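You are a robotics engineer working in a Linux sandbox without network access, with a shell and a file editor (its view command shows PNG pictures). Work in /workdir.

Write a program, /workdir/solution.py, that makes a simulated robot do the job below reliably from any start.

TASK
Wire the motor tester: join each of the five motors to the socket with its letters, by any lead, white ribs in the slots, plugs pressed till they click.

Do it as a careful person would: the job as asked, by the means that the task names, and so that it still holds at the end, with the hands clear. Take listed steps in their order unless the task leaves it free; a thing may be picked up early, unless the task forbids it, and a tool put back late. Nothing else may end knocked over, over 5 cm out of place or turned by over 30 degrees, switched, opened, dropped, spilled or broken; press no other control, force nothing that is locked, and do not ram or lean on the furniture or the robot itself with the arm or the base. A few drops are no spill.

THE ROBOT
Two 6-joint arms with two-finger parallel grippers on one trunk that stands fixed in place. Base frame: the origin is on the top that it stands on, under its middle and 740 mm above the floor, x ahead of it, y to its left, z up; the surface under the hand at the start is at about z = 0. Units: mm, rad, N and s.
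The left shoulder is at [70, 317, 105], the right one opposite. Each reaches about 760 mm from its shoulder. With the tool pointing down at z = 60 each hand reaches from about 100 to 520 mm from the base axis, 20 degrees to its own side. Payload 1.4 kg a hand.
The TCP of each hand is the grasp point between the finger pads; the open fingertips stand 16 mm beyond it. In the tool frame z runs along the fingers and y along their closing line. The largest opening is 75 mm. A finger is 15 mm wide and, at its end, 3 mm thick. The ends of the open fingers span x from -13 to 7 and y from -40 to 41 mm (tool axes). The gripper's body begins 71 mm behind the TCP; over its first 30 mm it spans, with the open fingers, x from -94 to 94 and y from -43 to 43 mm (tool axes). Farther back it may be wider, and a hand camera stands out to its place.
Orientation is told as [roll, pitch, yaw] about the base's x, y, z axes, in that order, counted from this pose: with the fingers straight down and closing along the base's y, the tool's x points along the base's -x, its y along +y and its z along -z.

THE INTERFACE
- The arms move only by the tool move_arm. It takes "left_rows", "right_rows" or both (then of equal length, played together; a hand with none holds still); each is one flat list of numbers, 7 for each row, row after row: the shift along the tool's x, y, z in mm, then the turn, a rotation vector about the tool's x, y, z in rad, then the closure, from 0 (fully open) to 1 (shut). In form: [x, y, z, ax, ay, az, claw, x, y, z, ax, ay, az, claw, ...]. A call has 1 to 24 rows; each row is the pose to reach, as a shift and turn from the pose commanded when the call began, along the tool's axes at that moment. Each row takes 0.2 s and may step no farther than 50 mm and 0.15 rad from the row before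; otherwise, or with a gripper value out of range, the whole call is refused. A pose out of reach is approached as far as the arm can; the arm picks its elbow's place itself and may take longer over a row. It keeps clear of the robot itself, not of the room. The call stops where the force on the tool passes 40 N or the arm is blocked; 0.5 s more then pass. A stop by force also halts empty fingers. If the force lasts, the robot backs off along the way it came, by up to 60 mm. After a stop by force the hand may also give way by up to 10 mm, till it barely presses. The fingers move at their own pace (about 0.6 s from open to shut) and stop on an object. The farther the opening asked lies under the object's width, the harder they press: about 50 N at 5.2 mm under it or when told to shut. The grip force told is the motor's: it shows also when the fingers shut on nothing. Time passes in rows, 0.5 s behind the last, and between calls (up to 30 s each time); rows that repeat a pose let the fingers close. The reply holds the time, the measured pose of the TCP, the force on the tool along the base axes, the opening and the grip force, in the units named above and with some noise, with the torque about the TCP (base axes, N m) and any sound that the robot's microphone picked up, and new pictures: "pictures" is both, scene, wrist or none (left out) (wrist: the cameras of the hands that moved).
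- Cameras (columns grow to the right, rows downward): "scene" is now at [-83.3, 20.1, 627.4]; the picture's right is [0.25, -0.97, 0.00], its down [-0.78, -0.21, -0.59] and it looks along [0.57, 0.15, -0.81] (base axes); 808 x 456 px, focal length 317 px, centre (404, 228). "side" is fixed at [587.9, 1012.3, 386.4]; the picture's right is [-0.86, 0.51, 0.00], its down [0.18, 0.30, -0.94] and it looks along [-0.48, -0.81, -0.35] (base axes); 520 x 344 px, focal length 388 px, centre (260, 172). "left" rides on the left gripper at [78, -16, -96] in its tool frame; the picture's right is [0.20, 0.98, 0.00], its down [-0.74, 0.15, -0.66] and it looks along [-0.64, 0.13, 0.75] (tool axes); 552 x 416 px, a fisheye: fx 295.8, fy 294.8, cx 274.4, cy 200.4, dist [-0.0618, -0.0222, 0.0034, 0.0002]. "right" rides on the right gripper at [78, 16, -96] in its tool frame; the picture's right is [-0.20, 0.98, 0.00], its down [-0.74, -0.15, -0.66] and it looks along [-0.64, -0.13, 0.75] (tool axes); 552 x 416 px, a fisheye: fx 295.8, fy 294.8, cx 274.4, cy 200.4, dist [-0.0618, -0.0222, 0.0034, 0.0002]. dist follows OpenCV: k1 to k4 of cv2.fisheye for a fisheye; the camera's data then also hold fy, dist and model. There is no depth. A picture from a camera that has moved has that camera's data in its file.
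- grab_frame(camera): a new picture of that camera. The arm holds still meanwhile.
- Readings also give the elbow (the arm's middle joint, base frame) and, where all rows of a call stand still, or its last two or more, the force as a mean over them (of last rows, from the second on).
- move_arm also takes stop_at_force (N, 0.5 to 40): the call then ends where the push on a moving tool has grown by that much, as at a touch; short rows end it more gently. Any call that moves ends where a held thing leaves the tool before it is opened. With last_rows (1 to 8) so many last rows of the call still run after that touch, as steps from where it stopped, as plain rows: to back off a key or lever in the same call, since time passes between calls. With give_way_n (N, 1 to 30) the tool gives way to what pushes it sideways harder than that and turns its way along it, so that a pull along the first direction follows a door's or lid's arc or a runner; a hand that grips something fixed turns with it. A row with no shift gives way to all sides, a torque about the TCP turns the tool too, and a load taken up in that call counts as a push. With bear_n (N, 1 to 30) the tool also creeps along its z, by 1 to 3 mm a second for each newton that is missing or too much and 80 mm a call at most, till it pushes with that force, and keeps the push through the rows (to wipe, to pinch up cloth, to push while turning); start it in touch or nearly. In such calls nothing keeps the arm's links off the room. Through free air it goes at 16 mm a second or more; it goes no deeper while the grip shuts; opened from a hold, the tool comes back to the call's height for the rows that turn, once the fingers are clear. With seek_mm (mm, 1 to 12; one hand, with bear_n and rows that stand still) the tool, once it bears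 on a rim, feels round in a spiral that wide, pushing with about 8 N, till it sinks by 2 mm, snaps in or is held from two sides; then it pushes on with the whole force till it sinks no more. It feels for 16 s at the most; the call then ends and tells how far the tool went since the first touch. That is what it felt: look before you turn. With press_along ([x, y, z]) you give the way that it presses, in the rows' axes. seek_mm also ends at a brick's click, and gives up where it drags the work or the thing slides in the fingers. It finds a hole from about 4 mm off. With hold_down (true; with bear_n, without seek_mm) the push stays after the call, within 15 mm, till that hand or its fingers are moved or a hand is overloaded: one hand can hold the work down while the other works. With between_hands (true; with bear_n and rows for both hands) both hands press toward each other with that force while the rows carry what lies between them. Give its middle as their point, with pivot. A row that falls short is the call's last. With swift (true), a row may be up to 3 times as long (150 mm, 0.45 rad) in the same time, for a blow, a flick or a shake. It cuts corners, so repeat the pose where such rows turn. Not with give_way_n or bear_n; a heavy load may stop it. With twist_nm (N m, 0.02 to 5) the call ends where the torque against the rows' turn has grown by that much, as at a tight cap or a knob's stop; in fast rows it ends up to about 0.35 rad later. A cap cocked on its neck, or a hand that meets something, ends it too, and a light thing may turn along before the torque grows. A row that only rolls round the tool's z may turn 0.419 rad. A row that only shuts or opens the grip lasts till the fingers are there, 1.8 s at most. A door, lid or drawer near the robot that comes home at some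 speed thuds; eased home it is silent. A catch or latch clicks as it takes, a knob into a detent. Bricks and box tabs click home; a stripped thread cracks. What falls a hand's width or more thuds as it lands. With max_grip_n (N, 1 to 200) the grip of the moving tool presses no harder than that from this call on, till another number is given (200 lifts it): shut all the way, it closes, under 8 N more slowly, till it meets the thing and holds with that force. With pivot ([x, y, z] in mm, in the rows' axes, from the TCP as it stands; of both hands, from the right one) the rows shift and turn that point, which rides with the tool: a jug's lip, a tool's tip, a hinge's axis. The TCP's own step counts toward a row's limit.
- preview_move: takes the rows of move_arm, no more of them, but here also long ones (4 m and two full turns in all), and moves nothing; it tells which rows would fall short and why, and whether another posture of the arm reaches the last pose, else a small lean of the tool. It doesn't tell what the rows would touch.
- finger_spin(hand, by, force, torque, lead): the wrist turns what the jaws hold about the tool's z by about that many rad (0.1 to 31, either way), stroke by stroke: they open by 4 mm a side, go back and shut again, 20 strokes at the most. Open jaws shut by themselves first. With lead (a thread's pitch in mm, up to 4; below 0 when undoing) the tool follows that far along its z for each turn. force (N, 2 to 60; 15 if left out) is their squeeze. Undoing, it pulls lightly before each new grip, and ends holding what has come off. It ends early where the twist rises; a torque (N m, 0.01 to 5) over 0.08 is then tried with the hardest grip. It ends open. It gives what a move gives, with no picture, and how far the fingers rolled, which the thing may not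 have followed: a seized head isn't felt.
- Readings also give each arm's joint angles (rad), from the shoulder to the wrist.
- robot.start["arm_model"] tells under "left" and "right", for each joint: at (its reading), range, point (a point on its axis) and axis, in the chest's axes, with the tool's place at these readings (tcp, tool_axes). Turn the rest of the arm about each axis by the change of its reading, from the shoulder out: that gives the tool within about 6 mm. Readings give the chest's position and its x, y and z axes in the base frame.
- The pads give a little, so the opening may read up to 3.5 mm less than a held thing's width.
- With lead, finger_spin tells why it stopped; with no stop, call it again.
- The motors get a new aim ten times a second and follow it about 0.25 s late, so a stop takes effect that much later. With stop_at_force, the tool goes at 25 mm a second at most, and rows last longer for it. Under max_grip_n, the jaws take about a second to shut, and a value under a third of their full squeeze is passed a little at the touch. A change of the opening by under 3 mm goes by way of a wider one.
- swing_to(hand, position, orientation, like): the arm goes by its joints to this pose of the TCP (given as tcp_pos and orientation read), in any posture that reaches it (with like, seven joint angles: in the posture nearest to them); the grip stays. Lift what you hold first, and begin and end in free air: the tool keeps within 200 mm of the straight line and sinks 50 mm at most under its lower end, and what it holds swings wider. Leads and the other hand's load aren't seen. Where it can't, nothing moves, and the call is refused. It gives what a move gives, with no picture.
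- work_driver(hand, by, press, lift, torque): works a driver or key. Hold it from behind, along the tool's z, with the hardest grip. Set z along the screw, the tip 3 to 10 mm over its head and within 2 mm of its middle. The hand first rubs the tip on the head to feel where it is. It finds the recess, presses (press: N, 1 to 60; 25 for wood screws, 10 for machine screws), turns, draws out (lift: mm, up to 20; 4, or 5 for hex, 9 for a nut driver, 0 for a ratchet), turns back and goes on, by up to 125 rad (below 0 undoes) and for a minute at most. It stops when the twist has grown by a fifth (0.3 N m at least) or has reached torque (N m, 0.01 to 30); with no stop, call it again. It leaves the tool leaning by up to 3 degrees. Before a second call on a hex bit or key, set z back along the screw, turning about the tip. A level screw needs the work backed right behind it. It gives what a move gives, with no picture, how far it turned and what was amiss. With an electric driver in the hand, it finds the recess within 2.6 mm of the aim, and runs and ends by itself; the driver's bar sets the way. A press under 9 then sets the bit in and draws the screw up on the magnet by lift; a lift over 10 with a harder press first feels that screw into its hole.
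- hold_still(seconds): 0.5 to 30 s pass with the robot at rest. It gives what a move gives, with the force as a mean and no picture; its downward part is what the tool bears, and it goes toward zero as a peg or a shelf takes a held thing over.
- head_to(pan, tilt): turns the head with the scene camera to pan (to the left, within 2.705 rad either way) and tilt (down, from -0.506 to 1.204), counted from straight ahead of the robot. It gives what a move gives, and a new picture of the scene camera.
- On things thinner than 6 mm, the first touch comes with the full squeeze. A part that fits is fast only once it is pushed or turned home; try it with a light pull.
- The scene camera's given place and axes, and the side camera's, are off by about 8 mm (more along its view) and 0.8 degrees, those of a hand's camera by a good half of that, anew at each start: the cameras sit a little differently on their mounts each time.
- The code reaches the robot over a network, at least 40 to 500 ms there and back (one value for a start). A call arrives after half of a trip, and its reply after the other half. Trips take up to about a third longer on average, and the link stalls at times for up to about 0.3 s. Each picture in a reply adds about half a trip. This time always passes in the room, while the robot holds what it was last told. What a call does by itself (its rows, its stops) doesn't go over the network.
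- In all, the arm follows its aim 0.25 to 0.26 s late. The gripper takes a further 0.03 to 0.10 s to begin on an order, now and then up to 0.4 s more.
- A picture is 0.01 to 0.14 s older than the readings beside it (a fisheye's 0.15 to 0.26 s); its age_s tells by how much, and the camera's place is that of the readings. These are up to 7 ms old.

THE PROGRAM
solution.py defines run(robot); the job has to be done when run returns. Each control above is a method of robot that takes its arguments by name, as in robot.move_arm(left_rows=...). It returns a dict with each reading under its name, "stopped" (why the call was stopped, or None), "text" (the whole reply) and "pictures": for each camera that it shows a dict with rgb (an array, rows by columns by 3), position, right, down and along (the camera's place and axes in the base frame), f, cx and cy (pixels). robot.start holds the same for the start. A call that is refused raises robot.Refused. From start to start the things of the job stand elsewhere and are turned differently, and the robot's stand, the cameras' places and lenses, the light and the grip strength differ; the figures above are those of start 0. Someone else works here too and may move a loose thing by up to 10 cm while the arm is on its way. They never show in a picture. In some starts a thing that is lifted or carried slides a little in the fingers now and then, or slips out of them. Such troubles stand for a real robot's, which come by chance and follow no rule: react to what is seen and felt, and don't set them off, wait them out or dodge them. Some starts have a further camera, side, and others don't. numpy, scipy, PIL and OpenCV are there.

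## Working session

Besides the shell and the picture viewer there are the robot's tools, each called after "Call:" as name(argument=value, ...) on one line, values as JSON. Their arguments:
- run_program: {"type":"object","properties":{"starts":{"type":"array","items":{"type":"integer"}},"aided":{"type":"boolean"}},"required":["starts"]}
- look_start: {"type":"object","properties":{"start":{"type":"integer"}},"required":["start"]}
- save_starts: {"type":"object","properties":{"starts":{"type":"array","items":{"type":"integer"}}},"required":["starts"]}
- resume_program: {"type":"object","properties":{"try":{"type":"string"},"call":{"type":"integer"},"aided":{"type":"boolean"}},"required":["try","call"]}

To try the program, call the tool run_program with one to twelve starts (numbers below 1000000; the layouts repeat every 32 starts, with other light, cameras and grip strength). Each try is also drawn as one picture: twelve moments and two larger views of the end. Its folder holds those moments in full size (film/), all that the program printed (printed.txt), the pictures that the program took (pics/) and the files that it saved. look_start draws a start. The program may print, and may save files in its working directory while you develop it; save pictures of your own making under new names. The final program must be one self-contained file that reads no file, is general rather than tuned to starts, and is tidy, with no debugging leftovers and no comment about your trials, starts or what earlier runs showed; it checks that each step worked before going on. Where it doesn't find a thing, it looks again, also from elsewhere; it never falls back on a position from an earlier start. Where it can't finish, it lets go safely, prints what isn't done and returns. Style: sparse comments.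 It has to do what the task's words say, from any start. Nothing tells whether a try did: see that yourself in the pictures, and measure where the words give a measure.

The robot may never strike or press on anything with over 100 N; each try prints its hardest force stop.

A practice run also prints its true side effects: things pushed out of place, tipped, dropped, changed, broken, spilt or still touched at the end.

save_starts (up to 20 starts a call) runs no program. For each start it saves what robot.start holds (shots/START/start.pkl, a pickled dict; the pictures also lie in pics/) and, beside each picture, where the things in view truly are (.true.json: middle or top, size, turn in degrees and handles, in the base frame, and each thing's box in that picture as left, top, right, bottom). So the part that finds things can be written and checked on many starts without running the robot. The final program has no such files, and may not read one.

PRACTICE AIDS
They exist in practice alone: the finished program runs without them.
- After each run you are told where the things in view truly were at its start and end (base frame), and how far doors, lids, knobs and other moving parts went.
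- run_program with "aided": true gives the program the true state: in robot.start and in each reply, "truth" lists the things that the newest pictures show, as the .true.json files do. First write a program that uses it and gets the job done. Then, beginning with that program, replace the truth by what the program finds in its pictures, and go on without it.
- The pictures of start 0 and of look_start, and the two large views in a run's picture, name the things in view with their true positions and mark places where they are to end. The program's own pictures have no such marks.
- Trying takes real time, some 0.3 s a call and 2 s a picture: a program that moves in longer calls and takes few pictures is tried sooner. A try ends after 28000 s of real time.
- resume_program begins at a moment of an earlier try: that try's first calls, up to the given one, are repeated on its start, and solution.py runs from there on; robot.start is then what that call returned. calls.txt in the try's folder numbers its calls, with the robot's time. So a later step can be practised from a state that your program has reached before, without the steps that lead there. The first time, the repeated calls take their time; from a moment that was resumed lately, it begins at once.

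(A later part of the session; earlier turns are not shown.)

```bash
cd /workdir && cat src/s5_plan.py
```

```text
# ---------------------------------------------------------------- planning
SOCKET_AXES = axes(np.array([-1.0, 0, 0]), -UP)
WALLS = {side: (np.array([63, side * 161.3, 46]), np.array([0, -side, 0.0])) for side in (1, -1)}
LEDGE = 9.5
FINGERTIP = np.array([6.5, 0, 16])
LEAD_REACH = 270.0
SWINGS = rad(np.arange(-110, 101, 5))
Grasp = namedtuple('Grasp', 'cost tool hold skew')


def fingertips(width):
    """Points on the fingers' last 18 mm."""
    return np.array([[x, side * (width / 2 + y), z] for side in (-1, 1)
                     for z, back, thick in ((16, -4.6, 2.8), (7, -13, 4.4), (-2, -21, 5.9))
                     for x in np.linspace(6.5, back, 3) for y in (0, thick)])


def hand(width):
    """Points on the rest of the hand and its camera."""
    heel = [(-30, -10, 9), (-36, -17, 11), (-43, -25, 14), (-50, -30, 16), (-56, -35, 18), (-66, -39, 20), (-75, -43, 21), (-94, -49, 24)]
    front = [(x, z, thick) for x in (6.5, -15) for z, thick in ((-11, 9), (-21, 13), (-33, 17), (-49, 24))]
    fingers = [[x, side * (width / 2 + y), z] for side in (-1, 1) for x, z, thick in heel + front for y in (0, thick / 2, thick)]
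    palm = [[x, y, -71] for x in np.linspace(-94, 8, 8) for y in np.linspace(-43, 43, 7)]
    body = [[x, y, z] for x in (-94, -43, 8) for y in (-43, 0, 43) for z in (-90, -115, -150, -190)]
    camera = [[x, y, z] for x in (40, 72, 96) for y in (-29, -5) for z in (-94, -120)]
    return np.array(fingers + palm + body + camera, float)


def seated_pose(socket, depth=10.0):
    return pose(SOCKET_AXES, SOCKETS[socket] + (16 - depth) * UP)


class Planner:
    def __init__(self, arm, seated):
        self.arm, self.seated, self.tried = arm, seated, []

    def clearance(self, P, more=()):
        """Least distance of these points from the tester, the seated plugs, the arm's foot and the mast."""
        plugs = [[SOCKETS[s] - (6.3, 8, 0), SOCKETS[s] + (6.3, 8, 22)] for s in self.seated]
        plugs += [[SOCKETS[s] - (8, 8, -22), SOCKETS[s] + (8, 8, 38)] for s in self.seated]
        solids = np.array([*SOLIDS, *plugs, *more])
        d = np.maximum(solids[:, 0] - P[:, None], P[:, None] - solids[:, 1])
        gaps = [(norm(np.maximum(d, 0), axis=-1) + np.minimum(d.max(-1), 0)).min(), P[:, 2].min()]
        mast = self.arm.calibration.base[:3, 3]
        for centre, radius, top in ((self.arm.foot, 45, 130), (mast, 54, 55), (mast, 34, 600)):
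            gaps.append(np.maximum(norm(P[:, :2] - centre[:2], axis=1) - radius, P[:, 2] - top).min())
        return min(gaps)

    def crowding(self, G, width):
        """0 where the hand has ample room, over 1 where it would touch something."""
        P = apply(G, hand(width))
        sign = np.minimum(P[:, 0] - 140 - 0.55 * P[:, 2], 310 - np.abs(P[:, 1])).max()
        return max(0, 1.1 - self.clearance(P) / 12) + np.clip(sign / 60, 0, 0.5)

    def tangle(self, G):
        """0..1: how deep the hand reaches in among the leads that are plugged in."""
        P, depth = apply(G, hand(16)), 0.0
        for colour in set(self.seated.values()):
            ends = [SOCKETS[s][:2] for s, c in self.seated.items() if c == colour]
            gap = norm(P[:, None, :2] - np.linspace(ends[0], ends[-1], 8), axis=-1).min(1)
            depth = max(depth, (np.clip((45 - gap) / 30, 0, 1) * np.clip((185 - P[:, 2]) / 60, 0, 1)).max())
        return depth

    def swings(self, socket, roll):
        """The swings at which a plug held with this roll can be pressed into the socket."""
        good = []
        for swing in rad(np.arange(-24, 25, 4)):
            hold = Hold.by_tail(swing, roll, 8)
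            poses = [seated_pose(socket, d) @ inv(hold.pose) for d in (-15, 10, 28)]
            if all(self.arm.reaches(G) for G in poses) and self.crowding(poses[1], 24) < 0.8:
                good.append(swing)
        return good

    def pivot(self, hold, goal, side):
        """Tool poses that turn the plug against the end motor's side, and the hold to expect; None if there are none.

        The tool rises with the nose on the wall till the fingertips touch that too, and leans over till the swing is right.
        """
        point, inward = WALLS[side]

        def touching(lean):
            R = leaning(inward, lean)
            return pose(R, point + 5 * np.tan(min(lean, 0)) * inward - R @ FINGERTIP)

        def needed_lean(swing):
            x, _, z = hold.swung(swing).tamped().tip - FINGERTIP
            return np.arctan2(-x, z)
        goal = next((s for s in goal + rad(np.arange(0, 40, 2))
                     if needed_lean(s) < rad(35) and self.arm.reaches(touching(needed_lean(s)), 0.05)), None)
        if goal is None or goal > hold.swing:
            return None
        last = needed_lean(goal)
        first = min(np.clip(rad(56) - hold.swing, rad(-16), rad(10)), last)
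        stop = touching(first)
        reach = max(0, (apply(stop, hold.tip) - point) @ inward)
        rise = min(2 + reach * np.tan(np.clip(hold.swing + first - rad(8), 0, 1.4)), apply(stop, hold.tip)[2] - 17, 30)
        arc = [shifted(stop, (u - 1) * rise * UP + (u ** 2.2 - 1) * reach * inward) for u in (0, 0.35, 0.7, 1)]
        return arc, [touching(lean) for lean in np.linspace(first, last, int((last - first) / 0.2) + 2)[1:]], hold.swung(goal).tamped()

    def vault(self, hold, goal, anchor):
        """Tool poses that carry the plug's tail over its nose, which rests against an empty socket's front; None if there are none."""
        options = []
        for socket, lean in itertools.product(set(SOCKETS) - set(self.seated), rad([22, 16, 8, 0])):
            foot, arc = SOCKETS[socket] - [6.8, 0, 11.3], []
            for share in np.linspace(0, 1, 5):
                R = leaning([-1, 0], lean - share * (lean + goal))
                nose = apply(pose(R) @ hold.swung(hold.swing + share * (goal - hold.swing)).pose, np.concatenate(PLUG[1:]))
                nose = nose[np.concatenate(PLUG[1:])[:, 2] > 15]
                arc.append(pose(R, foot - [nose[:, 0].max(), 0, nose[:, 2].min()]))
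            span = 0 if anchor is None else norm((foot - anchor)[:2])
            if span < LEAD_REACH and all(self.arm.reaches(G, 0.02) for G in (arc[0], shifted(arc[0], [-5, 0, 14]), arc[-1])):
                cost = span / 300 - 2 * lean + (socket[0] == 'motor') + self.tangle(arc[0]) + self.crowding(arc[0], 16)
                options.append((cost, arc))
        return min(options, key=lambda o: o[0], default=[None, None])[1]

    def grasp_pose(self, P, swing, roll, skew):
        """(tool pose, hold, cost) for a plug with the pose P, or None. The fingers turn the plug by the skew as they shut."""
        closing = P[:3, :3] @ rot([0, 0, -roll * np.pi / 2])[:, 1]
        turn = min(rad([0, 4, -4, 8, -8]), key=lambda t: max(0.15, abs((rot(P[:3, 2] * t) @ closing)[2])) + 0.2 * abs(t))
        G = P @ pose(rot([0, 0, turn])) @ inv(Hold.by_tail(swing, roll).pose)
        if -G[2, 2] < np.cos(rad(45)):
            return None
        middle, G = apply(inv(G), P[:3, 3]), pose(rot(skew * UP) @ G[:3, :3], G[:3, 3])
        tips = apply(G, np.r_[fingertips(24), fingertips(16)])
        for lift in np.arange(max(0, 0.2 - tips[:, 2].min()), 9, 0.5):
            if self.clearance(tips - lift * G[:3, 2]) > 0.1:
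                return shifted(G, -lift * G[:3, 2]), Hold(middle + [0, 0, lift], swing, roll), max(0, lift - 4) / 3
        return None

    def grasp(self, P, roll, swings, turned_from=None):
        """The best way to take the plug with one of these swings, or None. At a small swing the palm would push on its lead."""
        found, best = [], None
        for swing, skew in itertools.product(swings, rad([0, 10, -10, 20, -20] if self.seated else [0])):
            option = self.grasp_pose(P, swing, roll, skew)
            if option:
                G, hold, cost = option
                steep = max(0, np.arccos(-G[2, 2]) - rad(20))
                awkward = min(2 * max(0, rad(65 if swing > 0 else 45) - abs(swing)), 1.2) + 0.8 * max(0, abs(swing) - rad(65))
                awkward += 3 * max(0, -swing - rad(55)) + (roll % 2) * (0.4 + 9 * max(0, swing - rad(85)) + 5 * skew ** 2)
                failed = sum(np.exp(-norm(untwist(inv(F) @ G) / np.repeat([25, 0.3], 3))) for F in self.tried)
                cost += awkward + 1.5 * steep + 6 * skew ** 2 + failed
                turn = 0 if turned_from is None else norm(rotvec(turned_from[:3, :3].T @ G[:3, :3]))
                found.append(Grasp(cost + 1.5 * turn, G, hold, skew))
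        for option in sorted(found, key=lambda g: g.cost):
            if best and option.cost > best.cost:
                break
            G = option.tool
            crowding = self.crowding(G, 26)
            cost = option.cost + crowding + 3 * max(0, crowding - 0.7) + self.tangle(G)
            if crowding < 1 and not (best and cost > best.cost):
                slack = min(self.arm.slack(G) - 0.03, self.arm.slack(shifted(G, 30 * way_out(G))))
                cost += 10 * max(0, 0.06 - slack)
                if slack > 0 and not (best and cost > best.cost):
                    best = option._replace(cost=cost)
        return best

    def choose(self, P, socket, anchor, relaying):
        """The best grasp, or None. `relaying` is the cost of one after which the plug can only be laid down elsewhere."""
        options = []
        for roll in range(4):
            upright = self.swings(socket, roll)
            detours = np.full(len(SWINGS), float(relaying))
            if upright:
                if self.vault(Hold.by_tail(rad(-55), roll), middle_swing(upright), anchor):
                    detours[SWINGS > rad(-71)] = 0.3 if roll % 2 else 0.6
                detours[SWINGS > min(upright)] = 0
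                detours += 0.1 * max(0, 5 - len(upright))
            for detour in set(detours):
                grasp = self.grasp(P, roll, SWINGS[detours == detour])
                options += [grasp._replace(cost=grasp.cost + detour)] if grasp else []
        return min(options, key=lambda g: g.cost, default=None)

    def lookout(self, p, towards):
        """A tool pose from which the camera sees the point p aslant, from the side `towards` as nearly as may be."""
        mount, points = self.arm.calibration.mount, np.r_[fingertips(70), hand(70)]

        def plain_cost(G):
            sight, (x, y, z) = apply(G, mount[:3, 3]) - p, apply(inv(G @ mount), p)
            aside, high = abs(np.arctan2(x, z)), -np.arctan2(y, z)
            off = 0.1 * aside + max(0, aside - 0.5) + max(0, high - 0.48) + max(0, 0.05 + min(aside, 0.2) - high)
            return norm(sight) / 80 + 5 * off - 3 * unit(sight) @ towards
        poses = [pose(leaning(h, 0), p + height * UP + back * h + side * np.cross(UP, h))
                 for h in map(heading, rad(np.arange(0, 360, 15))) for side in (0, -70, 70)
                 for height, back in ((70, 40), (100, 50), (70, 0), (100, 10), (100, -20), (130, -20))]
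        least, best = np.inf, None
        for G in sorted(poses, key=plain_cost):
            if plain_cost(G) > least:
                break
            G = self.arm.eased(G)
            if self.arm.reaches(G, 0.02) and self.clearance(apply(G, points)) > 20:
                line = p + np.linspace(0.08, 0.6, 14)[:, None] * (apply(G, mount[:3, 3]) - p)
                cost = plain_cost(G) + max(0, 2 - self.clearance(line) / 3) + 2 * self.tangle(G) + 2 * self.crowding(G, 70)
                if cost < least:
                    least, best = cost, G
        return best

    def resting_place(self, hold, anchor, avoid):
        """A tool pose that lays the held plug down across the line to the arm's foot, where it can be taken from either side."""
        here, options = self.arm.tool, []
        side = 1 if hold.swing > rad(20 if hold.roll == 2 else -20) else -1
        lean = side * np.clip(np.pi / 2 - side * hold.swing, rad(-20), rad(22 if side > 0 else 33))
        for x in range(-160, 101, 20):
            for y in range(-320, 321, 20):
                p = np.array([x, y, 0.0])
                span = 200 if anchor is None else norm((p - anchor)[:2])
                if span > LEAD_REACH or abs(y) < 205 and x > -140 and abs(x) > 10:
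                    continue
                inward = np.arctan2(*(self.arm.foot - p)[1::-1])
                for turn in rad(90 + 15 * side) * np.array([-1, 1]):
                    h = heading(inward + turn)
                    natural = here[:3, 0] * side if anchor is None else unit((p - anchor) * [1, 1, 0])
                    near = min([norm((p - o)[:2]) for o in avoid] + [60])
                    cost = (norm((p - here[:3, 3])[:2]) / 200 - side * h @ natural + max(0, 190 - span) / 60
                            + (60 - near) / 15 + 0.7 * (abs(y) < 205) + 1.0 * (abs(y) < 205 and x > -140))
                    options.append((cost, p, h))
        for _, p, h in sorted(options, key=lambda o: o[0])[:300]:
            R = leaning(h, lean)
            G = pose(R, p - R @ hold.middle)
            P = apply(G, np.r_[fingertips(24), apply(hold.pose, np.concatenate(PLUG))])
            G = shifted(G, UP * (0.5 - (P[:, 2] - support(P)).min()))
            if G[2, 3] < 55 and self.crowding(G, 26) < 0.3 and self.arm.reaches(G) and self.arm.reaches(shifted(G, 40 * UP), 0.01):
                return G
        return None


def way_out(G):
    """The steepest way up from a grasp along which neither finger meets the plug."""
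    return unit(UP - G[2, 1] * G[:3, 1])


def fits(swing, swings, degrees=5):
    return min(abs(swing - s) for s in swings) < rad(degrees)


def middle_swing(swings):
    """The swing nearest to straight that leaves some room to both sides."""
    low, high = min(swings) + rad(6), max(swings) - rad(6)
    return np.clip(rad(2), low, high) if low < high else (low + high) / 2
```

```bash
cd /workdir && sed -n 95,299p src/s4_arm.py; cat src/dbg.py; cat b.sh; cat ed.py
```

```text
        return self.base @ self.chain.forward(q + self.offsets + self.sag * self.chain.load(q))

    def joints(self, G):
        G = inv(self.base) @ G
        true = self.chain.inverse(G, self.chain.seed(G))
        return None if true is None else true - self.offsets - self.sag * self.chain.load(true - self.offsets)

    def postures(self, G):
        """The angles for G as they are read and as the joints truly take them; None if there are none.

        They differ, for the readings are shifted so as to agree with the tool's place straight ahead of the arm.
        """
        q = self.joints(G)
        true = None if q is None else self.chain.inverse(shifted(inv(self.base) @ G, self.zeroing), q + self.offsets)
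        return None if true is None else np.array([q, true])

    def add(self, q, X, information):
        values, vectors = np.linalg.eigh(information @ np.linalg.inv(np.eye(6) + self.SCATTER @ information))
        self.views.append((q, self.chain.load(q), inv(X), (vectors * np.sqrt(np.maximum(values, 0))).T))
        self.views = self.views[:8] + self.views[8:][-24:]

        def residual(x):
            base, offsets, sag, mount = self.unpack(x)
            misses = [root @ untwist(inv(base @ self.chain.forward(q + offsets + sag * load) @ mount) @ seen)
                      for q, load, seen, root in self.views]
            return np.r_[np.ravel(misses), (x - self.MEAN) / self.SPREAD]
        few = len(self.views) < 5
        self.adopt(gauss_newton(residual, self.x, 6 * len(self.views), 30 if few else 3, 4 if few else 1)[0])


class Blocked(Exception):
    """The arm was stopped or could not get where it was sent."""


class Arm:
    def __init__(self, robot, board):
        self.robot, self.chain, self.clicks, self.pops = robot, Chain(robot.start), 0, 0
        self.read(robot.start)
        self.command, self.claw = self.q, 1 - min(self.width, 75) / 75
        self.lag = np.array([-FRICTION, FRICTION])
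        mount = inv(self.chain.forward(self.q)) @ camera_pose(robot.start['pictures']['left'])
        self.calibration = Calibration(self.chain, board, mount)
        self.synchronise()

    def read(self, reply):
        R = Rotation.from_euler('xyz', reply['left_orientation']).as_matrix() @ np.diag([-1.0, 1, -1])
        q = np.array(reply['left_joint angles'])[JOINTS]
        exact = self.chain.inverse(pose(R, reply['left_tcp_pos']), q)
        self.q = q if exact is None else exact
        self.width, self.reply = reply['left_grip_width'], reply
        self.picture = reply['pictures'].get('left')
        self.clicks += str(reply.get('heard')).count('snap')
        self.pops += str(reply.get('heard')).count('pop')

    def synchronise(self):
        """Make the commanded pose, from which rows count, the one that was last read."""
        self.command, out = self.q, unit((self.chain.forward(self.q)[:3, 3] - self.chain.points[0]) * [1, 1, 0])
        for shift in (0 * UP, 5 * (UP + out), 20 * (UP + out), 50 * UP):
            G = shifted(self.chain.forward(self.q), shift)
            q = self.chain.inverse(G, self.q)
            try:
                self.read(self.robot.swing_to(hand='left', position=G[:3, 3].tolist(), orientation=self.reply['left_orientation'],
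                                              like=self.reply['left_joint angles']))
                self.command = self.q if q is None else q
                return
            except self.robot.Refused:
                dbg('swing refused')
                continue

    @property
    def tool(self):
        return self.calibration.tool(self.q)

    @property
    def foot(self):
        return apply(self.calibration.base, self.chain.points[0]) * [1, 1, 0]

    def slack(self, G):
        """How far (rad) the arm is from its limits with the tool at G; below 0 if it can't get there."""
        Q = self.calibration.postures(G)
        return -1 if Q is None or self.chain.room(Q[0]) < 0 else self.chain.slack(Q)

    def reaches(self, G, slack=0.03):
        return self.slack(G) > slack

    def eased(self, G):
        """A pose near G that the arm can take."""
        for _ in range(40):
            Q, out = self.calibration.postures(G), unit((G[:3, 3] - self.foot) * [1, 1, 0])
            if (apply(G, [0, 0, -200]) - self.foot) @ out < 300 and (Q is None or Q[:, 1].min() < -0.6):
                G = shifted(G, 10 * out)
                continue
            if Q is None or Q[:, 2].min() < LEAST_BEND + 0.04:
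                G = pose(rot(np.cross(out, UP) * 0.08) @ G[:3, :3], G[:3, 3] - 6 * out)
                continue
            over, room = Q[:, 3].max() - self.chain.range[3, 1], self.chain.room(Q[0])
            if over > -0.035:
                G = pose(rot(np.cross(out, UP) * (0.6 * over + 0.03)) @ G[:3, :3], G[:3, 3])
            elif room < 4:
                G = shifted(G, out * (8 - room))
            else:
                break
        return G

    def follow(self, path, width=None, look=False, rest=0, **options):
        """Run through these joint angles."""
        if width is not None:
            self.claw = 1 - min(width, 75) / 75
        path = list(path) + [path[-1]] * (rest + 2 * look)
        while path:
            part, path = path[:24], path[24:]
            back = inv(self.chain.forward(self.command))
            rows = [float(v) for q in part for v in (*untwist(back @ self.chain.forward(q)), self.claw)]
            self.read(self.robot.move_arm(left_rows=rows, pictures='wrist' if look and not path else 'none', **options))
            self.command = part[-1]
            if self.reply['stopped'] or 'out of reach' in self.reply['text']:
                stopped, picture = self.reply['stopped'], self.picture
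                short = norm((self.chain.forward(self.q) - self.chain.forward(self.command))[:3, 3])
                dbg('  short', short, stopped, self.tool[:3, 3])
                self.synchronise()
                self.picture = picture
                if stopped or short > 18:
                    raise Blocked(stopped or 'out of reach')

    def between(self, a, b, step=35.0, turn=0.13):
        """Joint angles from a to b, close enough to each other to be rows."""
        n = 1
        while True:
            path = [a + (b - a) * k / n for k in range(n + 1)]
            poses = [self.chain.forward(q) for q in path]
            moves = np.array([untwist(inv(u) @ v) for u, v in zip(poses, poses[1:])])
            over = max(norm(moves[:, :3], axis=1).max() / step, norm(moves[:, 3:], axis=1).max() / turn)
            if over <= 1:
                return path[1:]
            n = max(n + 1, int(n * over))

    def aim(self, q, start, force):
        """The command that brings the soft joints from `start` to rest at q, with the fingertips exerting this force."""
        M, A, P = self.chain.links(q + self.calibration.offsets)
        torque = np.cross(A, apply(M, [0, 0, 30]) - P) @ (force @ self.calibration.base[:3, :3])
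        rising = np.clip((q - start) / 0.003 + 0.5, 0, 1)
        return self.within(q + (1 - rising) * self.lag[0] + rising * self.lag[1] + torque / STIFFNESS)

    def within(self, q):
        return np.clip(q, self.chain.range[:, 0] + 0.004, self.chain.range[:, 1] - 0.004)

    def go(self, poses, step=35.0, turn=0.13, forces=None, free=True, **options):
        """Move through these poses of the tool; step and turn, per row, may be given for each of them.

        A move that ends in free air tells how far each joint trails its command.
        """
        path, last, n, ways = [self.command], self.q, len(poses), np.zeros(6)
        for G, force, s, t in zip(poses, np.zeros((n, 3)) if forces is None else forces, *np.broadcast_arrays(step, turn, range(n))[:2]):
            q = self.calibration.joints(G)
            if q is None or norm(q - self.within(q)) > 0.1:
                raise Blocked('out of reach')
            path += self.between(path[-1], self.aim(q, last, force), s, t)
            last, ways = q, q - last
        self.follow(path[1:], **options)
        dbg('    go', 'q', (self.q * 1000).round(), 'way', (ways * 1000).round(), 'lag', ((self.command - self.q) * 1000).round(1), 'err', (self.tool - poses[-1])[:3, 3], 'F' * (forces is not None))
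        if free and forces is None:
            for k, sign in enumerate((-1, 1)):
                lag = sign * np.clip(sign * (self.command - self.q), 0.3 * FRICTION, 4 * FRICTION)
                self.lag[k] = np.where(sign * ways > 0.002, lag, self.lag[k])

    def settle(self, G, tolerance, free=True):
        for _ in range(2):
            if norm(apply(self.tool, [0, 0, 12]) - apply(G, [0, 0, 12])) > tolerance:
                self.go([G], step=5, free=free)

    def creep(self, G, lag=None):
        """Come down to G with each joint turning the same way every time, and look; gives how far the joints trail."""
        q, above = (self.calibration.joints(M) for M in (G, shifted(G, 7 * UP)))
        if q is None or above is None:
            raise Blocked('out of reach')
        way = np.where(q > above - 0.002, 1, -1)
        end = q + (np.where(way > 0, self.lag[1], self.lag[0]) if lag is None else lag)
        back = end - way * (np.maximum(np.abs(q - above), 0.01) + 2.2 * FRICTION)
        self.follow(self.between(self.command, self.within(back), 12) + self.between(self.within(back), self.within(end), 5), look=True)
        dbg('    creep', 'lag', ((self.command - self.q) * 1000).round(1), 'err', (self.tool - G)[:3, 3])
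        return self.command - self.q if lag is None else (self.command - self.q + lag) / 2

    def sink(self, depth, **options):
        """Lower the command by this much."""
        q, below = (self.calibration.joints(shifted(self.tool, -d * UP)) for d in (0, depth))
        self.follow(self.between(self.command, self.within(self.command + below - q), 4), **options)

    def route(self, G, height):
        """Poses that lead up from here, across at this height, and to above G."""
        ends = [self.eased(shifted(M, UP * max(0, height - M[2, 3]))) for M in (self.tool, G)]
        a, b = (self.calibration.joints(M) for M in ends)
        if a is None or b is None:
            raise Blocked('out of reach')
        n = int(np.abs(b - a).max() / 0.45) + 1
        across = [self.calibration.tool(a + (b - a) * k / n) for k in range(1, n)]
        return [ends[0]] + [self.eased(shifted(M, UP * max(0, height - M[2, 3]))) for M in across] + [ends[1]]

    def travel(self, G, height, **options):
        poses = self.route(G, height)
        self.go(poses + [G], step=[45] * len(poses) + [25], turn=0.14, **options)

    def grip(self, width, **options):
        self.follow([self.command], width=width, rest=1, **options)


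import pickle as _pickle, time as _time
np.set_printoptions(suppress=True,precision=1,linewidth=250)
_log=[]; _snaps=[]; _n=[0]; CAP=1e9
class TimeUp(BaseException): pass
def dbg(*a):
    open('log.txt','a').write(' '.join(str(x) for x in a)+'\n')
def deg(x): return np.degrees(x)
def ncall(): return _n[0]
_read=Arm.read
def _read2(self,reply):
    _read(self,reply); _n[0]+=reply is not self.robot.start
    if reply.get('heard'): dbg('  HEARD',reply['heard'],'call',_n[0])
    if reply['clock']>CAP and self.width>40: raise TimeUp()
Arm.read=_read2
def truths(job,col):
    B=inv(pose(None,np.r_[np.round((job.arm.calibration.board[:2,3]-[297,270])/50)*50+[297,270],0]))
    return [(apply(B,t['centre']),t['yaw'],t['tilt']) for t in job.arm.reply.get('truth',[]) if t['name']==col+' lead plug']
def truth(job,col):
    return ' '.join(f"<{c.round()} y{y:.0f} t{t}>" for c,y,t in truths(job,col))
def true_hold(job,col):
    T=[apply(inv(job.arm.tool),t[0]) for t in truths(job,col)]
    return 'T'+str(min(T,key=norm).round()) if T else ''
def draw(v,P,r=45,s=3,text='',parts=None):
    m=v.pixels(P[:3,3]).round().astype(int); im=cv2.copyMakeBorder(np.ascontiguousarray(v.cam['rgb'][...,::-1]),r,r,r,r,0); m=np.clip(m,0,np.array(v.cam['rgb'].shape[1::-1])-1)
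    t=cv2.resize(im[m[1]:m[1]+2*r,m[0]:m[0]+2*r],None,fx=s,fy=s,interpolation=cv2.INTER_CUBIC); X=v.X@P; t=(255*(t/255.)**.75).astype(np.uint8)
    for V in parts or PLUG+[RELIEF]+[RIB]*int(-X[:3,0]@X[:3,3]>0):
        h=hull(v.cam,apply(X,V)); cv2.polylines(t,[np.int32(((h[1]-m+r+.5)*s-.5)*16)],True,(0,255,255),1,cv2.LINE_AA,4)
    cv2.putText(t,text,(3,14),0,.45,(255,255,255),1); return t
def snap(v,P,text,job,col):
    n=len(_snaps); _snaps.append(n); cv2.imwrite(f'snap{n:03d}.jpg',draw(v,P,s=2,text=f'{n} {text}')); dbg('      snap',n)
    d=dict(n=n,text=text,cam={k:x for k,x in v.cam.items() if k!='rgb'},call=_n[0],C=v.C,bench=v.bench,hidden=v.hidden,P=P,colour=col,truth=truths(job,col),
           tool=job.arm.tool,seen=getattr(job,'seen_tool',None),width=job.arm.width,seated=dict(job.seated),mount=job.arm.calibration.mount,clock=job.arm.reply['clock'])
    _pickle.dump(d,open('views.pkl','ab'))
def finish(job):
    print('seated',len(job.seated),'t',job.arm.reply['clock']); dbg('END seated',len(job.seated),'t',job.arm.reply['clock'])
    job.robot.grab_frame(camera='scene')
    try: job.robot.grab_frame(camera='side')
    except Exception: pass
#!/bin/bash
# dev build: parts + debug helpers + stdin
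cd /workdir; cat src/s[0-9]*.py src/dbg.py - > solution.py
def sub(f,a,b):
    f='/workdir/src/'+f; s=open(f).read(); assert s.count(a)==1,(f,s.count(a),a); open(f,'w').write(s.replace(a,b))
def between(f,a,b,new):
    f='/workdir/src/'+f; s=open(f).read(); assert s.count(a)==1,(f,s.count(a),a); i=s.index(a); j=s.index(b,i+1); open(f,'w').write(s[:i]+new+s[j:])
```

```bash
cd /workdir && sed -n 385,432p src/s6_job.py; sed -n '/^class Hold/,$p' src/s3_plug.py; sed -n 1,16p src/s0_geo.py; sed -n '/^SOCKETS/,$p' src/s0_geo.py; grep -n "PLUG =\|RIB =\|RELIEF =\|SOLIDS =" -A3 src/s[0-9]*.py | head -40
```

```text
        arm.go([arm.eased(M) for M in [down, *late, shifted(hover, 20 * UP)]] + [hover], step=[25] + [20] * len(late) + [20, 10], look=True)

    def press(self, poses, forces):
        """Push the held plug through these poses; whether it clicked."""
        arm, clicks = self.arm, self.arm.clicks
        arm.go(poses, step=4, forces=np.outer(forces, -UP), rest=1)
        if arm.clicks == clicks:
            arm.go(poses[-1:], step=4, forces=[-21 * UP], rest=1)
        return arm.clicks > clicks

    def measure(self, colour, touching=False):
        """Find the tester and the held plug in the last picture. The plug's distance from the camera is kept as it was."""
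        eye, hold = self.arm.calibration.mount[:3, 3], self.hold
        self.view(True, touching)
        seen = self.see_hold(colour, hold.nearby((0,), (0, -0.2, 0.2)) + hold.nearby((-4, 4)) + hold.tilted((0.25,)))
        self.hold = seen.at_range(eye, norm(hold.nose - eye))

    def nose_at(self, p, swings):
        """The tool pose that has the plug upright with its nose at p, as the last picture placed the tester."""
        hold = self.hold
        swing = np.clip(hold.swing + rad(4) * (hold.roll % 2), min(swings), max(swings))
        R = SOCKET_AXES @ Hold(hold.middle, swing, hold.roll).pose[:3, :3].T
        return self.correction @ pose(R, p - R @ hold.nose)

    def feel_rim(self, colour, rim, swings):
        """Rest the nose on the socket's wall. That tells its distance from the camera, which pictures tell poorly."""
        arm = self.arm
        wall = rim + ([5.8, 0, 0] if self.hold.roll % 2 else [0, 8, 0])
        low = self.nose_at(wall - 6 * UP, swings)
        arm.go([shifted(low, 14 * UP), low], step=[10, 4], free=False, look=True)
        if (arm.tool - low)[2, 3] < 2:
            arm.sink(4, look=True)
        self.measure(colour, touching=True)
        eye = arm.calibration.mount[:3, 3]
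        start, nose = apply(self.seen_tool, [eye, self.hold.nose])
        excess = (rim[2] - 0.6 - nose[2]) / unit(nose - start)[2]
        self.hold = self.hold.at_range(eye, norm(self.hold.nose - eye) + np.clip(excess, -8, 8))
        dbg('  felt', round(excess, 1), 'lag', (arm.tool - low)[:3, 3], 'nose', apply(self.seen_tool, self.hold.nose) - wall, 'mid', apply(self.seen_tool, self.hold.middle) - rim, truth(self, colour))

    def centre(self, colour, rim, swings, sweep):
        """Bring the nose just over the socket; gives its height. A sweep across the rim pushes off a lead that lies there."""
        arm, lag = self.arm, None
        if sweep is not None:
            start, end = (self.nose_at(rim + np.multiply(d, sweep) + 1.5 * UP, swings) for d in (-23, 14))
            arm.go([shifted(arm.tool, 10 * UP), shifted(start, 10 * UP), start], step=[10, 12, 5])
            arm.settle(start, 1.0)
            arm.go([end], step=6, free=False)
        for _ in range(4):
class Hold:
    """How a plug sits between the fingers: its middle, its swing about the closing line, and its roll in quarter turns."""
    HINGES = np.array([[2.5, 0.0, -15.3], [4.2, 0.0, -15.3]] * 2)
    SLIDE = np.array([2.0, 0.0, -2.5])

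    def __init__(self, middle, swing, roll):
        self.middle, self.swing, self.roll = np.array(middle, float), swing, roll
        self.pose = pose(rot([0, swing, 0]) @ rot([0, 0, roll * np.pi / 2]), middle)
        self.nose = apply(self.pose, [0, 0, 16])
        self.tip = self.middle + rot([0, swing, 0]) @ [(5.7, 6.9, 4.1, 6.9)[roll], 0, 16]
        self.width = 12.6 if roll % 2 else 16.1

    @classmethod
    def by_tail(cls, swing, roll, depth=4.0):
        """The hold from which the plug turns upright into the middle of the pads."""
        side = np.clip(swing / rad(30), -1, 1)
        return cls([2 * max(side, 0) - 1, 0, depth] - rot([0, swing, 0]) @ (cls.HINGES[roll] * [side, 0, 1]), swing, roll)

    def nearby(self, slides=(0, -4, 4), swings=(0,)):
        """Holds into which this one may have slipped."""
        return [Hold(self.swung(self.swing + s).middle + [d, 0, 0], self.swing + s, self.roll) for d in slides for s in swings]

    def tilted(self, turns):
        """Holds with the nose where it is, and the swing greater by these turns."""
        return [Hold(self.nose - rot([0, self.swing + t, 0]) @ [0, 0, 16], self.swing + t, self.roll) for t in turns]

    def at_range(self, eye, distance):
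        """The hold that looks like this one from the eye, with the nose at this distance."""
        return Hold(self.middle - self.nose + eye + distance * unit(self.nose - eye), self.swing, self.roll)

    def swung(self, swing):
        """The hold after a push on the nose: the plug turns about its tail, and slides a little."""
        turn = swing - self.swing
        hinge = self.middle + rot([0, self.swing, 0]) @ self.HINGES[self.roll]
        return Hold(hinge + rot([0, turn, 0]) @ (self.middle - hinge) + min(turn, 0) * self.SLIDE, swing, self.roll)

    def tamped(self):
        """The hold after the upright plug is pushed up into the middle of the pads."""
        return Hold(self.middle + max(0, self.middle[2] - 20) * np.array([0.15, 0, -1]), self.swing, self.roll)


def fit_hold(view, colour, guesses):
    """The best hold near any of these, from a view in the tool's frame, and how well it matches.

    A plug that lies across the line of sight hardly shows its swing, so there the guess counts for more.
    """
    fits = []
    for g in guesses:
        stiffness = [0.05, 1.5, 2.0, 80 if g.swing > rad(35) else 8, 10, 10]

        def place(x):
            R = rot([0, g.swing + x[3], 0]) @ rot([x[4], 0, 0]) @ rot([0, 0, g.roll * np.pi / 2 + x[5]])
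            return pose(R, (g.middle - 12 * g.pose[:3, 2]) * [1, 0, 1] + x[:3] + 12 * R[:, 2])
        x, match = fit_plug([view], colour, place, np.zeros(6), lambda x: x * stiffness)
        swing = g.swing + x[3]
        fits.append((Hold(apply(place(x), [0, 0, 16]) - rot([0, swing, 0]) @ [0, 0, 16], swing, g.roll), match))
    return max(fits, key=lambda f: f[1] - 0.12 * abs(f[0].swing - guesses[0].swing))


"""Wires the motor tester with the left arm.

Each plug is picked up where it lies, stood upright between the fingers against the end of the socket box,
and pressed into its socket under the hand camera. All poses are in the tester's frame (mm, rad).
"""
import itertools
from collections import namedtuple

import cv2
import numpy as np
from scipy.optimize import linear_sum_assignment
from scipy.spatial.transform import Rotation

UP = np.array([0.0, 0.0, 1.0])
rad = np.radians
norm = np.linalg.norm
src/s2_board.py:21:SOLIDS = np.array([[(-115, -180, -9), (122, 180, 6)], [(-101, -132.5, 0), (-34, 132.5, 30)]]
src/s2_board.py-22-                  + [[(42, y - 22, 0), (85, y + 22, 52)] for y in range(-140, 141, 70)]
src/s2_board.py-23-                  + [[(85, y - 6, 24), (106, y + 6, 36)] for y in range(-140, 141, 70)]
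src/s2_board.py-24-                  + [[p - (6.8, 9.3, 11), p + (6.8, 9.3, 0)] for p in SOCKETS.values()], float)
--
src/s3_plug.py:2:PLUG = [block((-6.3, 6.3), (-8.05, 8.05), (-16, 6), 1.25), block((-4.1, 4.1), (-6.9, 6.9), (6, 16), 0.4),
src/s3_plug.py-3-        block((0, 5.7), (-1.6, 1.6), (6, 16))]
src/s3_plug.py:4:RELIEF = block((-3.2, 3.2), (-3.2, 3.2), (-26, -16), 1.75)
src/s3_plug.py:5:RIB = np.array([[6.35, y, z] for y in (-1.83, 1.83) for z in (-14.75, 5.2)])
src/s3_plug.py-6-
src/s3_plug.py-7-def finger(width, side, sections=((16, -4.6, 2.76), (-2, -20.8, 5.9))):
src/s3_plug.py-8-    return np.array([[x, side * (width / 2 + y), z] for z, back, thick in sections for x in (6.55, back) for y in (0.1, thick)])
```

```bash
cd /workdir && cat L T X; cat t87.py; cat t89.py; ls; cat dev.py | head -50
```

```text
#!/bin/bash
python3 lg3.py "$@" | sed 's/ vset \[[^]]*\]\( T\[[^]]*\]\)\?//g; s/ vend \[[^]]*\]\( T\[[^]]*\]\)\?/ v/g; s/ vault \[[^]]*\] [-0-9]* [-0-9]* goal / V/g; s/; the comm[^!]*//g; s/ pivg-\?[0-9]*//g; s/(T[-0-9,]*)//g; s/ n\.[0-9]*//g; s/ down\[[^]]*\]/ /g; s/ wall\[[^]]*\]-\?[0-9]* / w/g; s/ F[0-9]\b//g; s/ t-\?[0-9]\b//g; s/ f-\?[0-9]*\.[0-9]//g; s/OK\[[^]]*\]/OK/g; s/ rise[-0-9]*\/0\.[6-9][0-9]*//g' | cut -c1-${W:-260}
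#!/bin/bash
# only the steps that were not clean
W=2000 ./L "$@" | python3 -c "
import sys,re
for l in sys.stdin:
    l=l.rstrip()
    if l.startswith('###') or '!!' in l or 'NO' in l or 'END' in l or 'None' in l or len(re.findall(' wt',l))>1 or 'thr' in l and 'POP' in l and 0:
        l=re.sub(r'stopped in row \d+ \(left hand\): ','',l); l=re.sub(r'short [\d.]+ [^[]*','short',l); l=re.sub(r' laid \[.*?\] T\[.*?\]','',l); l=re.sub(r'(mS? )+',lambda m:'m%d%s '%(m[0].count('m'),'S'*('S' in m[0])),l); l=re.sub(r'H-?\d+,-?\d+s','s',l)
        print(l[:${W:-300}])
"
#!/bin/bash
python3 lgx.py $1 $2 $3 $4 | sed 's/np.float[0-9]*//g' | tr '\n' '|' | sed 's/|snap/ #/g' | tr '|' '\n' | python3 -c "
import sys,re,numpy as np
last=None
for l in sys.stdin:
    T=re.findall(r'<\[.*?>',l)
    if len(T)>1:
        prev=globals().get('prev',[]); keep=[t for t in T if not re.search(r'\[5[56] -?1[34]\d (69|70)\]',t)] or T[:1]
        for t in T:
            if t not in keep: l=l.replace(t,'')
    l=re.sub(r' w [\d.]+ [\d.]+','',l); print(re.sub(' +',' ',l.strip())[:160])
"
from dev import *
marks=landmarks({})
for run,s in [('039',k) for k in (45,35,39,40,46,48,50,52,58,60,63,32)]:
    d=f'runs/{run}_start{s}/pics/'; sc,B=search_board(load(d+'000_scene.png'),marks)
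    if sc<1.4: 
        f=sorted(glob.glob(d+'*_scene.png'))[1]; sc,B=search_board(load(f),marks)
    cam=load(sorted(glob.glob(d+'*_left.png'))[1]); X=inv(camera_pose(cam))@B; out=[]; t=time.process_time()
    for dx,dy in itertools.product((0,-25,25),(0,-35,35)):
        f=track_board(cam,X@pose(p=[dx,dy,0]),marks,30,(15,.07)); out.append((f[2],untwist(inv(X)@f[0])[:2].round().tolist()) if f else (0,0))
    print(s,round(sc,2),[int(o[0]) for o in out],max(out,key=lambda o:o[0])[1],round(time.process_time()-t,1))
import re,glob,numpy as np,sys
def vec(s): return np.array([float(x) for x in s.split()])
rows=[]
for d in sorted(sum([glob.glob(f'runs/{r}_start*') for r in sys.argv[1:]],[])):
    L=open(d+'/log.txt').read().split('\n'); held=None; t=0; B=0
    for i,l in enumerate(L):
        if l.startswith('=='): t=float(re.search(r' t ([\d.]+)',l)[1]); B='[(' in l; n=0
        if l.startswith('  held'): held=l
        if l.startswith('  pivot'):
            n+=1
            if n>1: continue
            h=re.match(r'  held \[(.*?)\] (-?\d+) (\d) [\d.]+ w ([\d.]+) ([\d.]+)',held); p=vec(re.search(r'\[(.*?)\]',l)[1]); side=np.sign(p[1]); rest=[]
            for m in L[i+1:]:
                rest.append(m)
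                if m.startswith('  held') or m.startswith('  !!'): break
            f=[m for m in rest if m.startswith('  first')]; w=[m for m in rest if m.startswith('  wall')]
            if not w or not rest[-1].startswith('  held'): rows.append((d[5:].replace('_start',':'),t,B,side,int(h[3]),vec(h[1]),int(h[2]),float(h[5]),None)); continue
            e=vec(re.search(r'\[(.*?)\]',f[0])[1]); T=[(vec(a),int(b)) for a,b in re.findall(r'<\[(.*?)\] y-?\d+ t(\d+)>',w[0])]
            T=min(T,key=lambda q:np.linalg.norm(q[0]-[60,side*170,35])); h2=re.match(r'  held \[(.*?)\] (-?\d+)',rest[-1])
            rows.append((d[5:].replace('_start',':'),t,B,side,int(h[3]),vec(h[1]),int(h[2]),float(h[5]),e*[1,side,1],T,vec(h2[1]),int(h2[2])))
lost=[r for r in rows if r[8] is None]; ok=[r for r in rows if r[8] is not None]
print('lost',len(lost),'of',len(rows),[(r[0],int(r[1]),'B'*r[2],r[4],r[5][[0,2]].round().tolist(),r[6]) for r in lost])
for name,f in (('r0',lambda r:r[4]==0),('odd',lambda r:r[4]%2)):
  for lo,hi in ((30,72),(72,82),(82,92),(92,120)):
    R=[r for r in ok if f(r) and lo<=r[6]<hi]
    if R: print(name,lo,hi,'n',len(R),'lost',sum(f(r) and lo<=r[6]<hi for r in lost),'x0',np.median([r[5][0] for r in R]).round(),'zlag',np.percentile([r[8][2] for r in R],[10,50,90]).round(1),'tilt',np.percentile([r[9][1] for r in R],[10,50,90]).round(),'x',np.percentile([r[10][0] for r in R],[10,50,90]).round(),'s',np.percentile([r[11] for r in R],[10,50,90]).round())
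for r in ok:
    if r[11]>15: print(r[0],int(r[1]),'B'*r[2],int(r[3]),'r',r[4],r[5][[0,2]],r[6],'F',r[7],'e',r[8],r[9],r[10][[0,2]],r[11])
A
L
T
X
at.py
b.sh
ba.pkl
ba.py
ba2.pkl
ba2.py
boards.pkl
coll.pkl
coll2.pkl
d023.pkl
dev.py
e36.py
ed.py
fitfinger.py
fitplug.py
fix023.pkl
full.py
held030.pkl
held035.pkl
lg.sh
lg2.py
lg3.py
lgo.sh
lgx.py
lp.sh
mk.sh
mk023.py
obs.pkl
obs023.pkl
pics
pm.py
recs.pkl
runs
shots
show.py
snaps.py
solution.py
src
src_024
src_025
src_027
src_028
src_029
src_030
src_035
src_036
src_037
src_038
start0
surveys.pkl
t1.py
t10.py
t11.py
t12.py
t13.py
t14.py
t15.py
t16.py
t17.py
t18.py
t19.py
t2.py
t20.py
t21.py
t22.py
t23.py
t24.py
t25.py
t26.py
t27.py
t28.py
t29.py
t3.py
t30.py
t31.py
t32.py
t33.py
t34.py
t35.py
t36.py
t37.py
t38.py
t39.py
t4.py
t40.py
t41.py
t42.py
t43.py
t44.py
t45.py
t46.py
t47.py
t48.py
t49.py
t5.py
t50.py
t51.py
t52.py
t53.py
t54.py
t55.py
t6.py
t60.py
t61.py
t62.py
t63.py
t64.py
t65.py
t66.py
t67.py
t68.py
t7.py
t70.py
t71.py
t72.py
t73.py
t74.py
t75.py
t76.py
t77.py
t77.txt
t78.py
t79.py
t8.py
t80.py
t81.py
t82.py
t83.py
t84.py
t85.py
t86.py
t87.py
t88.py
t89.py
t9.py
t90.py
util.py
v
x_land.py
x_prev.py
import glob,json,pickle,sys,time
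for f in sorted(glob.glob('/workdir/src/s[0-9]*.py'))+['/workdir/src/dbg.py']: exec(compile(open(f).read(),f,'exec'))
def load(p):
    p=p.replace('.png','')
    c=json.load(open(p+'.json')); c['rgb']=cv2.cvtColor(cv2.imread(p+'.png'),cv2.COLOR_BGR2RGB); return c
def mosaic(ims,n,out='/workdir/v/a.png'):
    h=max(i.shape[0] for i in ims); w=max(i.shape[1] for i in ims); M=np.zeros(((len(ims)+n-1)//n*h,n*w,3),np.uint8)
    for k,i in enumerate(ims):
        if i.ndim==2: i=cv2.cvtColor(i,cv2.COLOR_GRAY2BGR)
        M[k//n*h:k//n*h+i.shape[0],k%n*w:k%n*w+i.shape[1]]=i
    cv2.imwrite(out,M)
def draw(v,P,r=45,s=4,text='',parts=None):
    m=v.pixels(P[:3,3]).round().astype(int); im=cv2.copyMakeBorder(v.cam['rgb'][...,::-1],r,r,r,r,0); m=np.clip(m,0,np.array(v.cam['rgb'].shape[1::-1])-1)
    t=cv2.resize(im[m[1]:m[1]+2*r,m[0]:m[0]+2*r],None,fx=s,fy=s,interpolation=cv2.INTER_CUBIC); X=v.X@P
    for V in parts or PLUG+[RELIEF]+[RIB]*int(-X[:3,0]@X[:3,3]>0):
        h=hull(v.cam,apply(X,V)); cv2.polylines(t,[np.int32(((h[1]-m+r+.5)*s-.5)*16)],True,(0,255,255),1,cv2.LINE_AA,4)
    cv2.putText(t,text,(3,14),0,.5,(255,255,255),1); return t
def dbg(*a): print(*a)
class Fake:
    class Refused(Exception): pass
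    def __init__(s,k): s.start=pickle.load(open(f'/workdir/shots/{k}/start.pkl','rb'))
    def swing_to(s,**a): return s.start
def fake(k):
    B=pickle.load(open('/workdir/boards.pkl','rb'))[k]; B=B[-1] if isinstance(B,tuple) else B
    arm=Arm(Fake(k),B); return arm,Planner(arm,{}),B
def true_plugs(k,B):
    out={}
    for f in glob.glob(f'/workdir/shots/{k}/pics/*.true.json'):
        for t in json.load(open(f))['things']:
            if t['name'].endswith('lead plug'):
                y=rad(t['yaw']); out[(t['name'].split()[0],tuple(t['centre']))]=inv(B)@pose(axes(UP,[np.sin(y),-np.cos(y),0]),np.array(t['centre'])+[0,0,.3])
    return out
def mkview(d,C=None):
    cam=dict(d['cam'],rgb=cv2.imdecode(d['png'],1)); return View(cam,d['C'] if C is None else C,d['bench'],d['hidden'])
def perr(P,T):
    c,yaw,tilt=min(T,key=lambda t:norm(t[0]-P[:3,3])); w=-P[:3,1]; y=rad(yaw)
    return P[:3,3]-c, deg(np.arccos(-P[2,2]))-tilt, deg(np.arcsin(np.clip(w@[-np.sin(y),np.cos(y),0],-1,1))), w@[np.cos(y),np.sin(y),0]
def records(run,start):
    out=[]; f=open(f'/workdir/runs/{run}_start{start}/views.pkl','rb')
    while True:
        try: out.append(pickle.load(f))
        except EOFError: break
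    pics=sorted(glob.glob(f'/workdir/runs/{run}_start{start}/pics/*_left.json')); pos=np.array([json.load(open(p))['position'] for p in pics])
    B=pickle.load(open('/workdir/boards.pkl','rb'))[start%32]; B=B[-1] if isinstance(B,tuple) else B
    O=np.r_[np.round((B[:2,3]-[297,270])/50)*50+[297,270],0]
    for d in out:
        k=np.argmin(norm(pos-d['cam']['position'],axis=1)); d['pic']=pics[k][:-5]+'.png'
        tj=pics[k][:-5]+'.true.json'
        d['O']=O
    return out
```

```bash
cd /workdir && cp -r src src_039 && W=230 ./T 039 60 | uniq -c | cut -c5- | head -50; W=230 ./T 039 63 | tail -22
```

```text
  1 ### 60
  1 b[m0] t81 c32 P1<-11 245 10 y-116 t90> G3.71 s75r1 !! lies badly
  1 o[] t229 c93 P2 G0.14 s75r0 s75<-2 -259 6 y150 t90> s75 THUD short[16.3 -233.4 192.7] !! the held thing left the tool
  1 g[m0] t512 c204 P3 G1.67 s-60r0 s-65<-111 273 11 y-98 t67> !! the fingers closed to 2.0 mm
  1 g[m0 b0] t631 c247 P0 POP s-3 m1 l.5 NO[-2 1 -0] s-1 s0 m4S l1.1 NO[-2 -2 -1] s-2 m1 l.9 NO[-2 -1 -1] s-1 s-1 m2S l1.2 NO[-3 -2 -1] s-2 m3 l1.2 NO[-1 -3 -1] s-1 s-1 m3S l1.3 NO[2 0 -1] s-1 s1 m2S l2.8 NO[-2 -1 -6] s0 m1 l2.9 NO[-2
  1 g[b0] t821 c337 P1 G1.49 s70r0 s75<-8 188 15 y-90 t108>k20 !! something is in the way of the hand
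  1 g[m0] t879 c362 P1 G0.53 s70r0 s70<15 217 15 y-37 t109>k-10 stalled 22.6 !! the fingers closed to 22.6 mm
  1 g[m0] t901 c373 P1 G1.28 s85r0 s100<16 226 14 y-45 t108>k-10 stalled 21.1 !! the fingers closed to 21.1 mm
  1 g[m0] t961 c400 P1<19 246 8 y-49 t90> G0.76 s75r0 !! MOVED
  1 g[m0] t978 c405 P1 G1.4 s90r0 s95<26 245 15 y-56 t109>k-10 stalled 21.4 !! the fingers closed to 21.4 mm
  1 g[m4] t1039 c433 P3<-89 -186 13 y36 t95> nothing at [-25 -245 8] G2.09 s85r1 !! MOVED
  1 g[m4] t1084 c445 P3<-89 -186 13 y36 t95> G3.11 s80r1 !! MOVED
  1 g[m4] t1154 c470 P3<-22 -279 10 y71 t90> G3.1 s75r1 !! MOVED
  1 g[m4] t1186 c479 P3<-22 -277 10 y66 t90> !! is out of reach
  1 g[m0] t1248 c502 P1 G0.8 s85r0 s100<-32 237 14 y-51 t108> stalled 19.9 !! the fingers closed to 19.9 mm
  1 g[m0] t1270 c513 P1 G1.95 s95r0 s100<-27 242 15 y-54 t108> stalled 20.3 !! the fingers closed to 19.9 mm
  1 g[m0] t1330 c540 P1 G1.57 s70r0 s70<-37 232 14 y-57 t107> stalled 20.3 !! the fingers closed to 20.3 mm
  1 r[] t1352 c551 P0 !! another lead is in the way
  1 r[] t1355 c553 P0 !! another lead is in the way
  1 r[] t1359 c555 P0 !! another lead is in the way
  1 r[] t1362 c557 P0 !! another lead is in the way
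  1 r[] t1367 c559 P0 !! another lead is in the way
  1 r[] t1371 c561 P0 !! another lead is in the way
  1 r[] t1375 c563 P0 !! another lead is in the way
  1 r[] t1377 c564 P0 !! another lead is in the way
  1 r[] t1379 c565 P0 !! another lead is in the way
  1 r[] t1380 c566 P0 !! another lead is in the way
  1 r[] t1382 c567 P0 !! another lead is in the way
  1 r[] t1383 c568 P0 !! another lead is in the way
  1 r[] t1385 c569 P0 !! another lead is in the way
  1 r[] t1386 c570 P0 !! another lead is in the way
  1 == None [] t 1528.1 call 629 END seated 7 t 1531.6
### 63
y[] t193 c74 P2 G0.49 s100r0 s100<-124 -235 6 y152 t90> s100 short[60.9 -168.1 52.9] !! the held thing left the tool
y[m4] t284 c110 P2<-39 -218 8 y161 t90> G3.8 s-70r3 !! lies badly
g[] t429 c166 P2 G0.0 s65r0 s65<137 232 6 y17 t90> s65 short[104.5 221.5 197.1] !! the held thing left the tool
o[m0] t719 c275 P3 G0.72 s85r1 s85<23 310 8 y-175 t90> s85r1 wt20> t-12 s26r1 s25r1 m0.67#120 m1 l5.4 NO[-1 -2 -12] s23r1 m2 l3.5 NO[-4 2 -11] s18r1 m1 l3.9 NO[-2 -0 -8] s17r1 m2 l3.8 NO[-2 -1 -9] !! does not click lay [-119.9 240
r[] t937 c359 P2 G0.75 s95r0 short[-190.2 193.9 21.3] short[-190.1 194.4 21.2] short[-189.9 194.5 19.9] s95<-198 180 6 y-30 t90> s95 short[63.3 -193.4 196.1] !! the held thing left the tool
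r[] t969 c374 P3<28 192 6 y77 t90> nothing at [-157 157.7 7.7] G9.59 s90r2 unusable !! MOVED
r[] t999 c382 P3<28 192 6 y77 t90> !! is out of reach
r[] t1013 c385 P3<28 192 6 y77 t90> !! is out of reach
r[] t1027 c388 P3<28 192 6 y77 t90> !! is out of reach
r[] t1042 c391 P3<28 192 6 y77 t90> !! is out of reach
r[] t1057 c394 P3<28 192 6 y77 t90> !! is out of reach
r[] t1071 c397 P3<28 192 6 y77 t90> !! is out of reach
r[] t1086 c400 P6<107 126 19 y81 t108> G10.48 s95r2 unusable !! MOVED
r[] t1139 c413 P3<28 192 6 y77 t90> !! is out of reach
r[] t1153 c416 P3<28 192 6 y77 t90> !! is out of reach
r[] t1168 c419 P3<28 192 6 y77 t90> !! is out of reach
r[] t1182 c422 P3<28 192 6 y77 t90> !! is out of reach
r[] t1198 c425 P3<28 192 6 y77 t90> !! is out of reach
== None [] t 1212.3 call 428 rise1/0.55 rise-2/0.56 review 0 [] {'b1': .1, 'm3': -.4, 'b4': .1, 'm2': .8, 'b0': -.6, 'm1': -.2, 'm0': -1.3, 'b2': 1.0}
== None [] t 1225.9 call 433 END seated 8 t 1229.9
```

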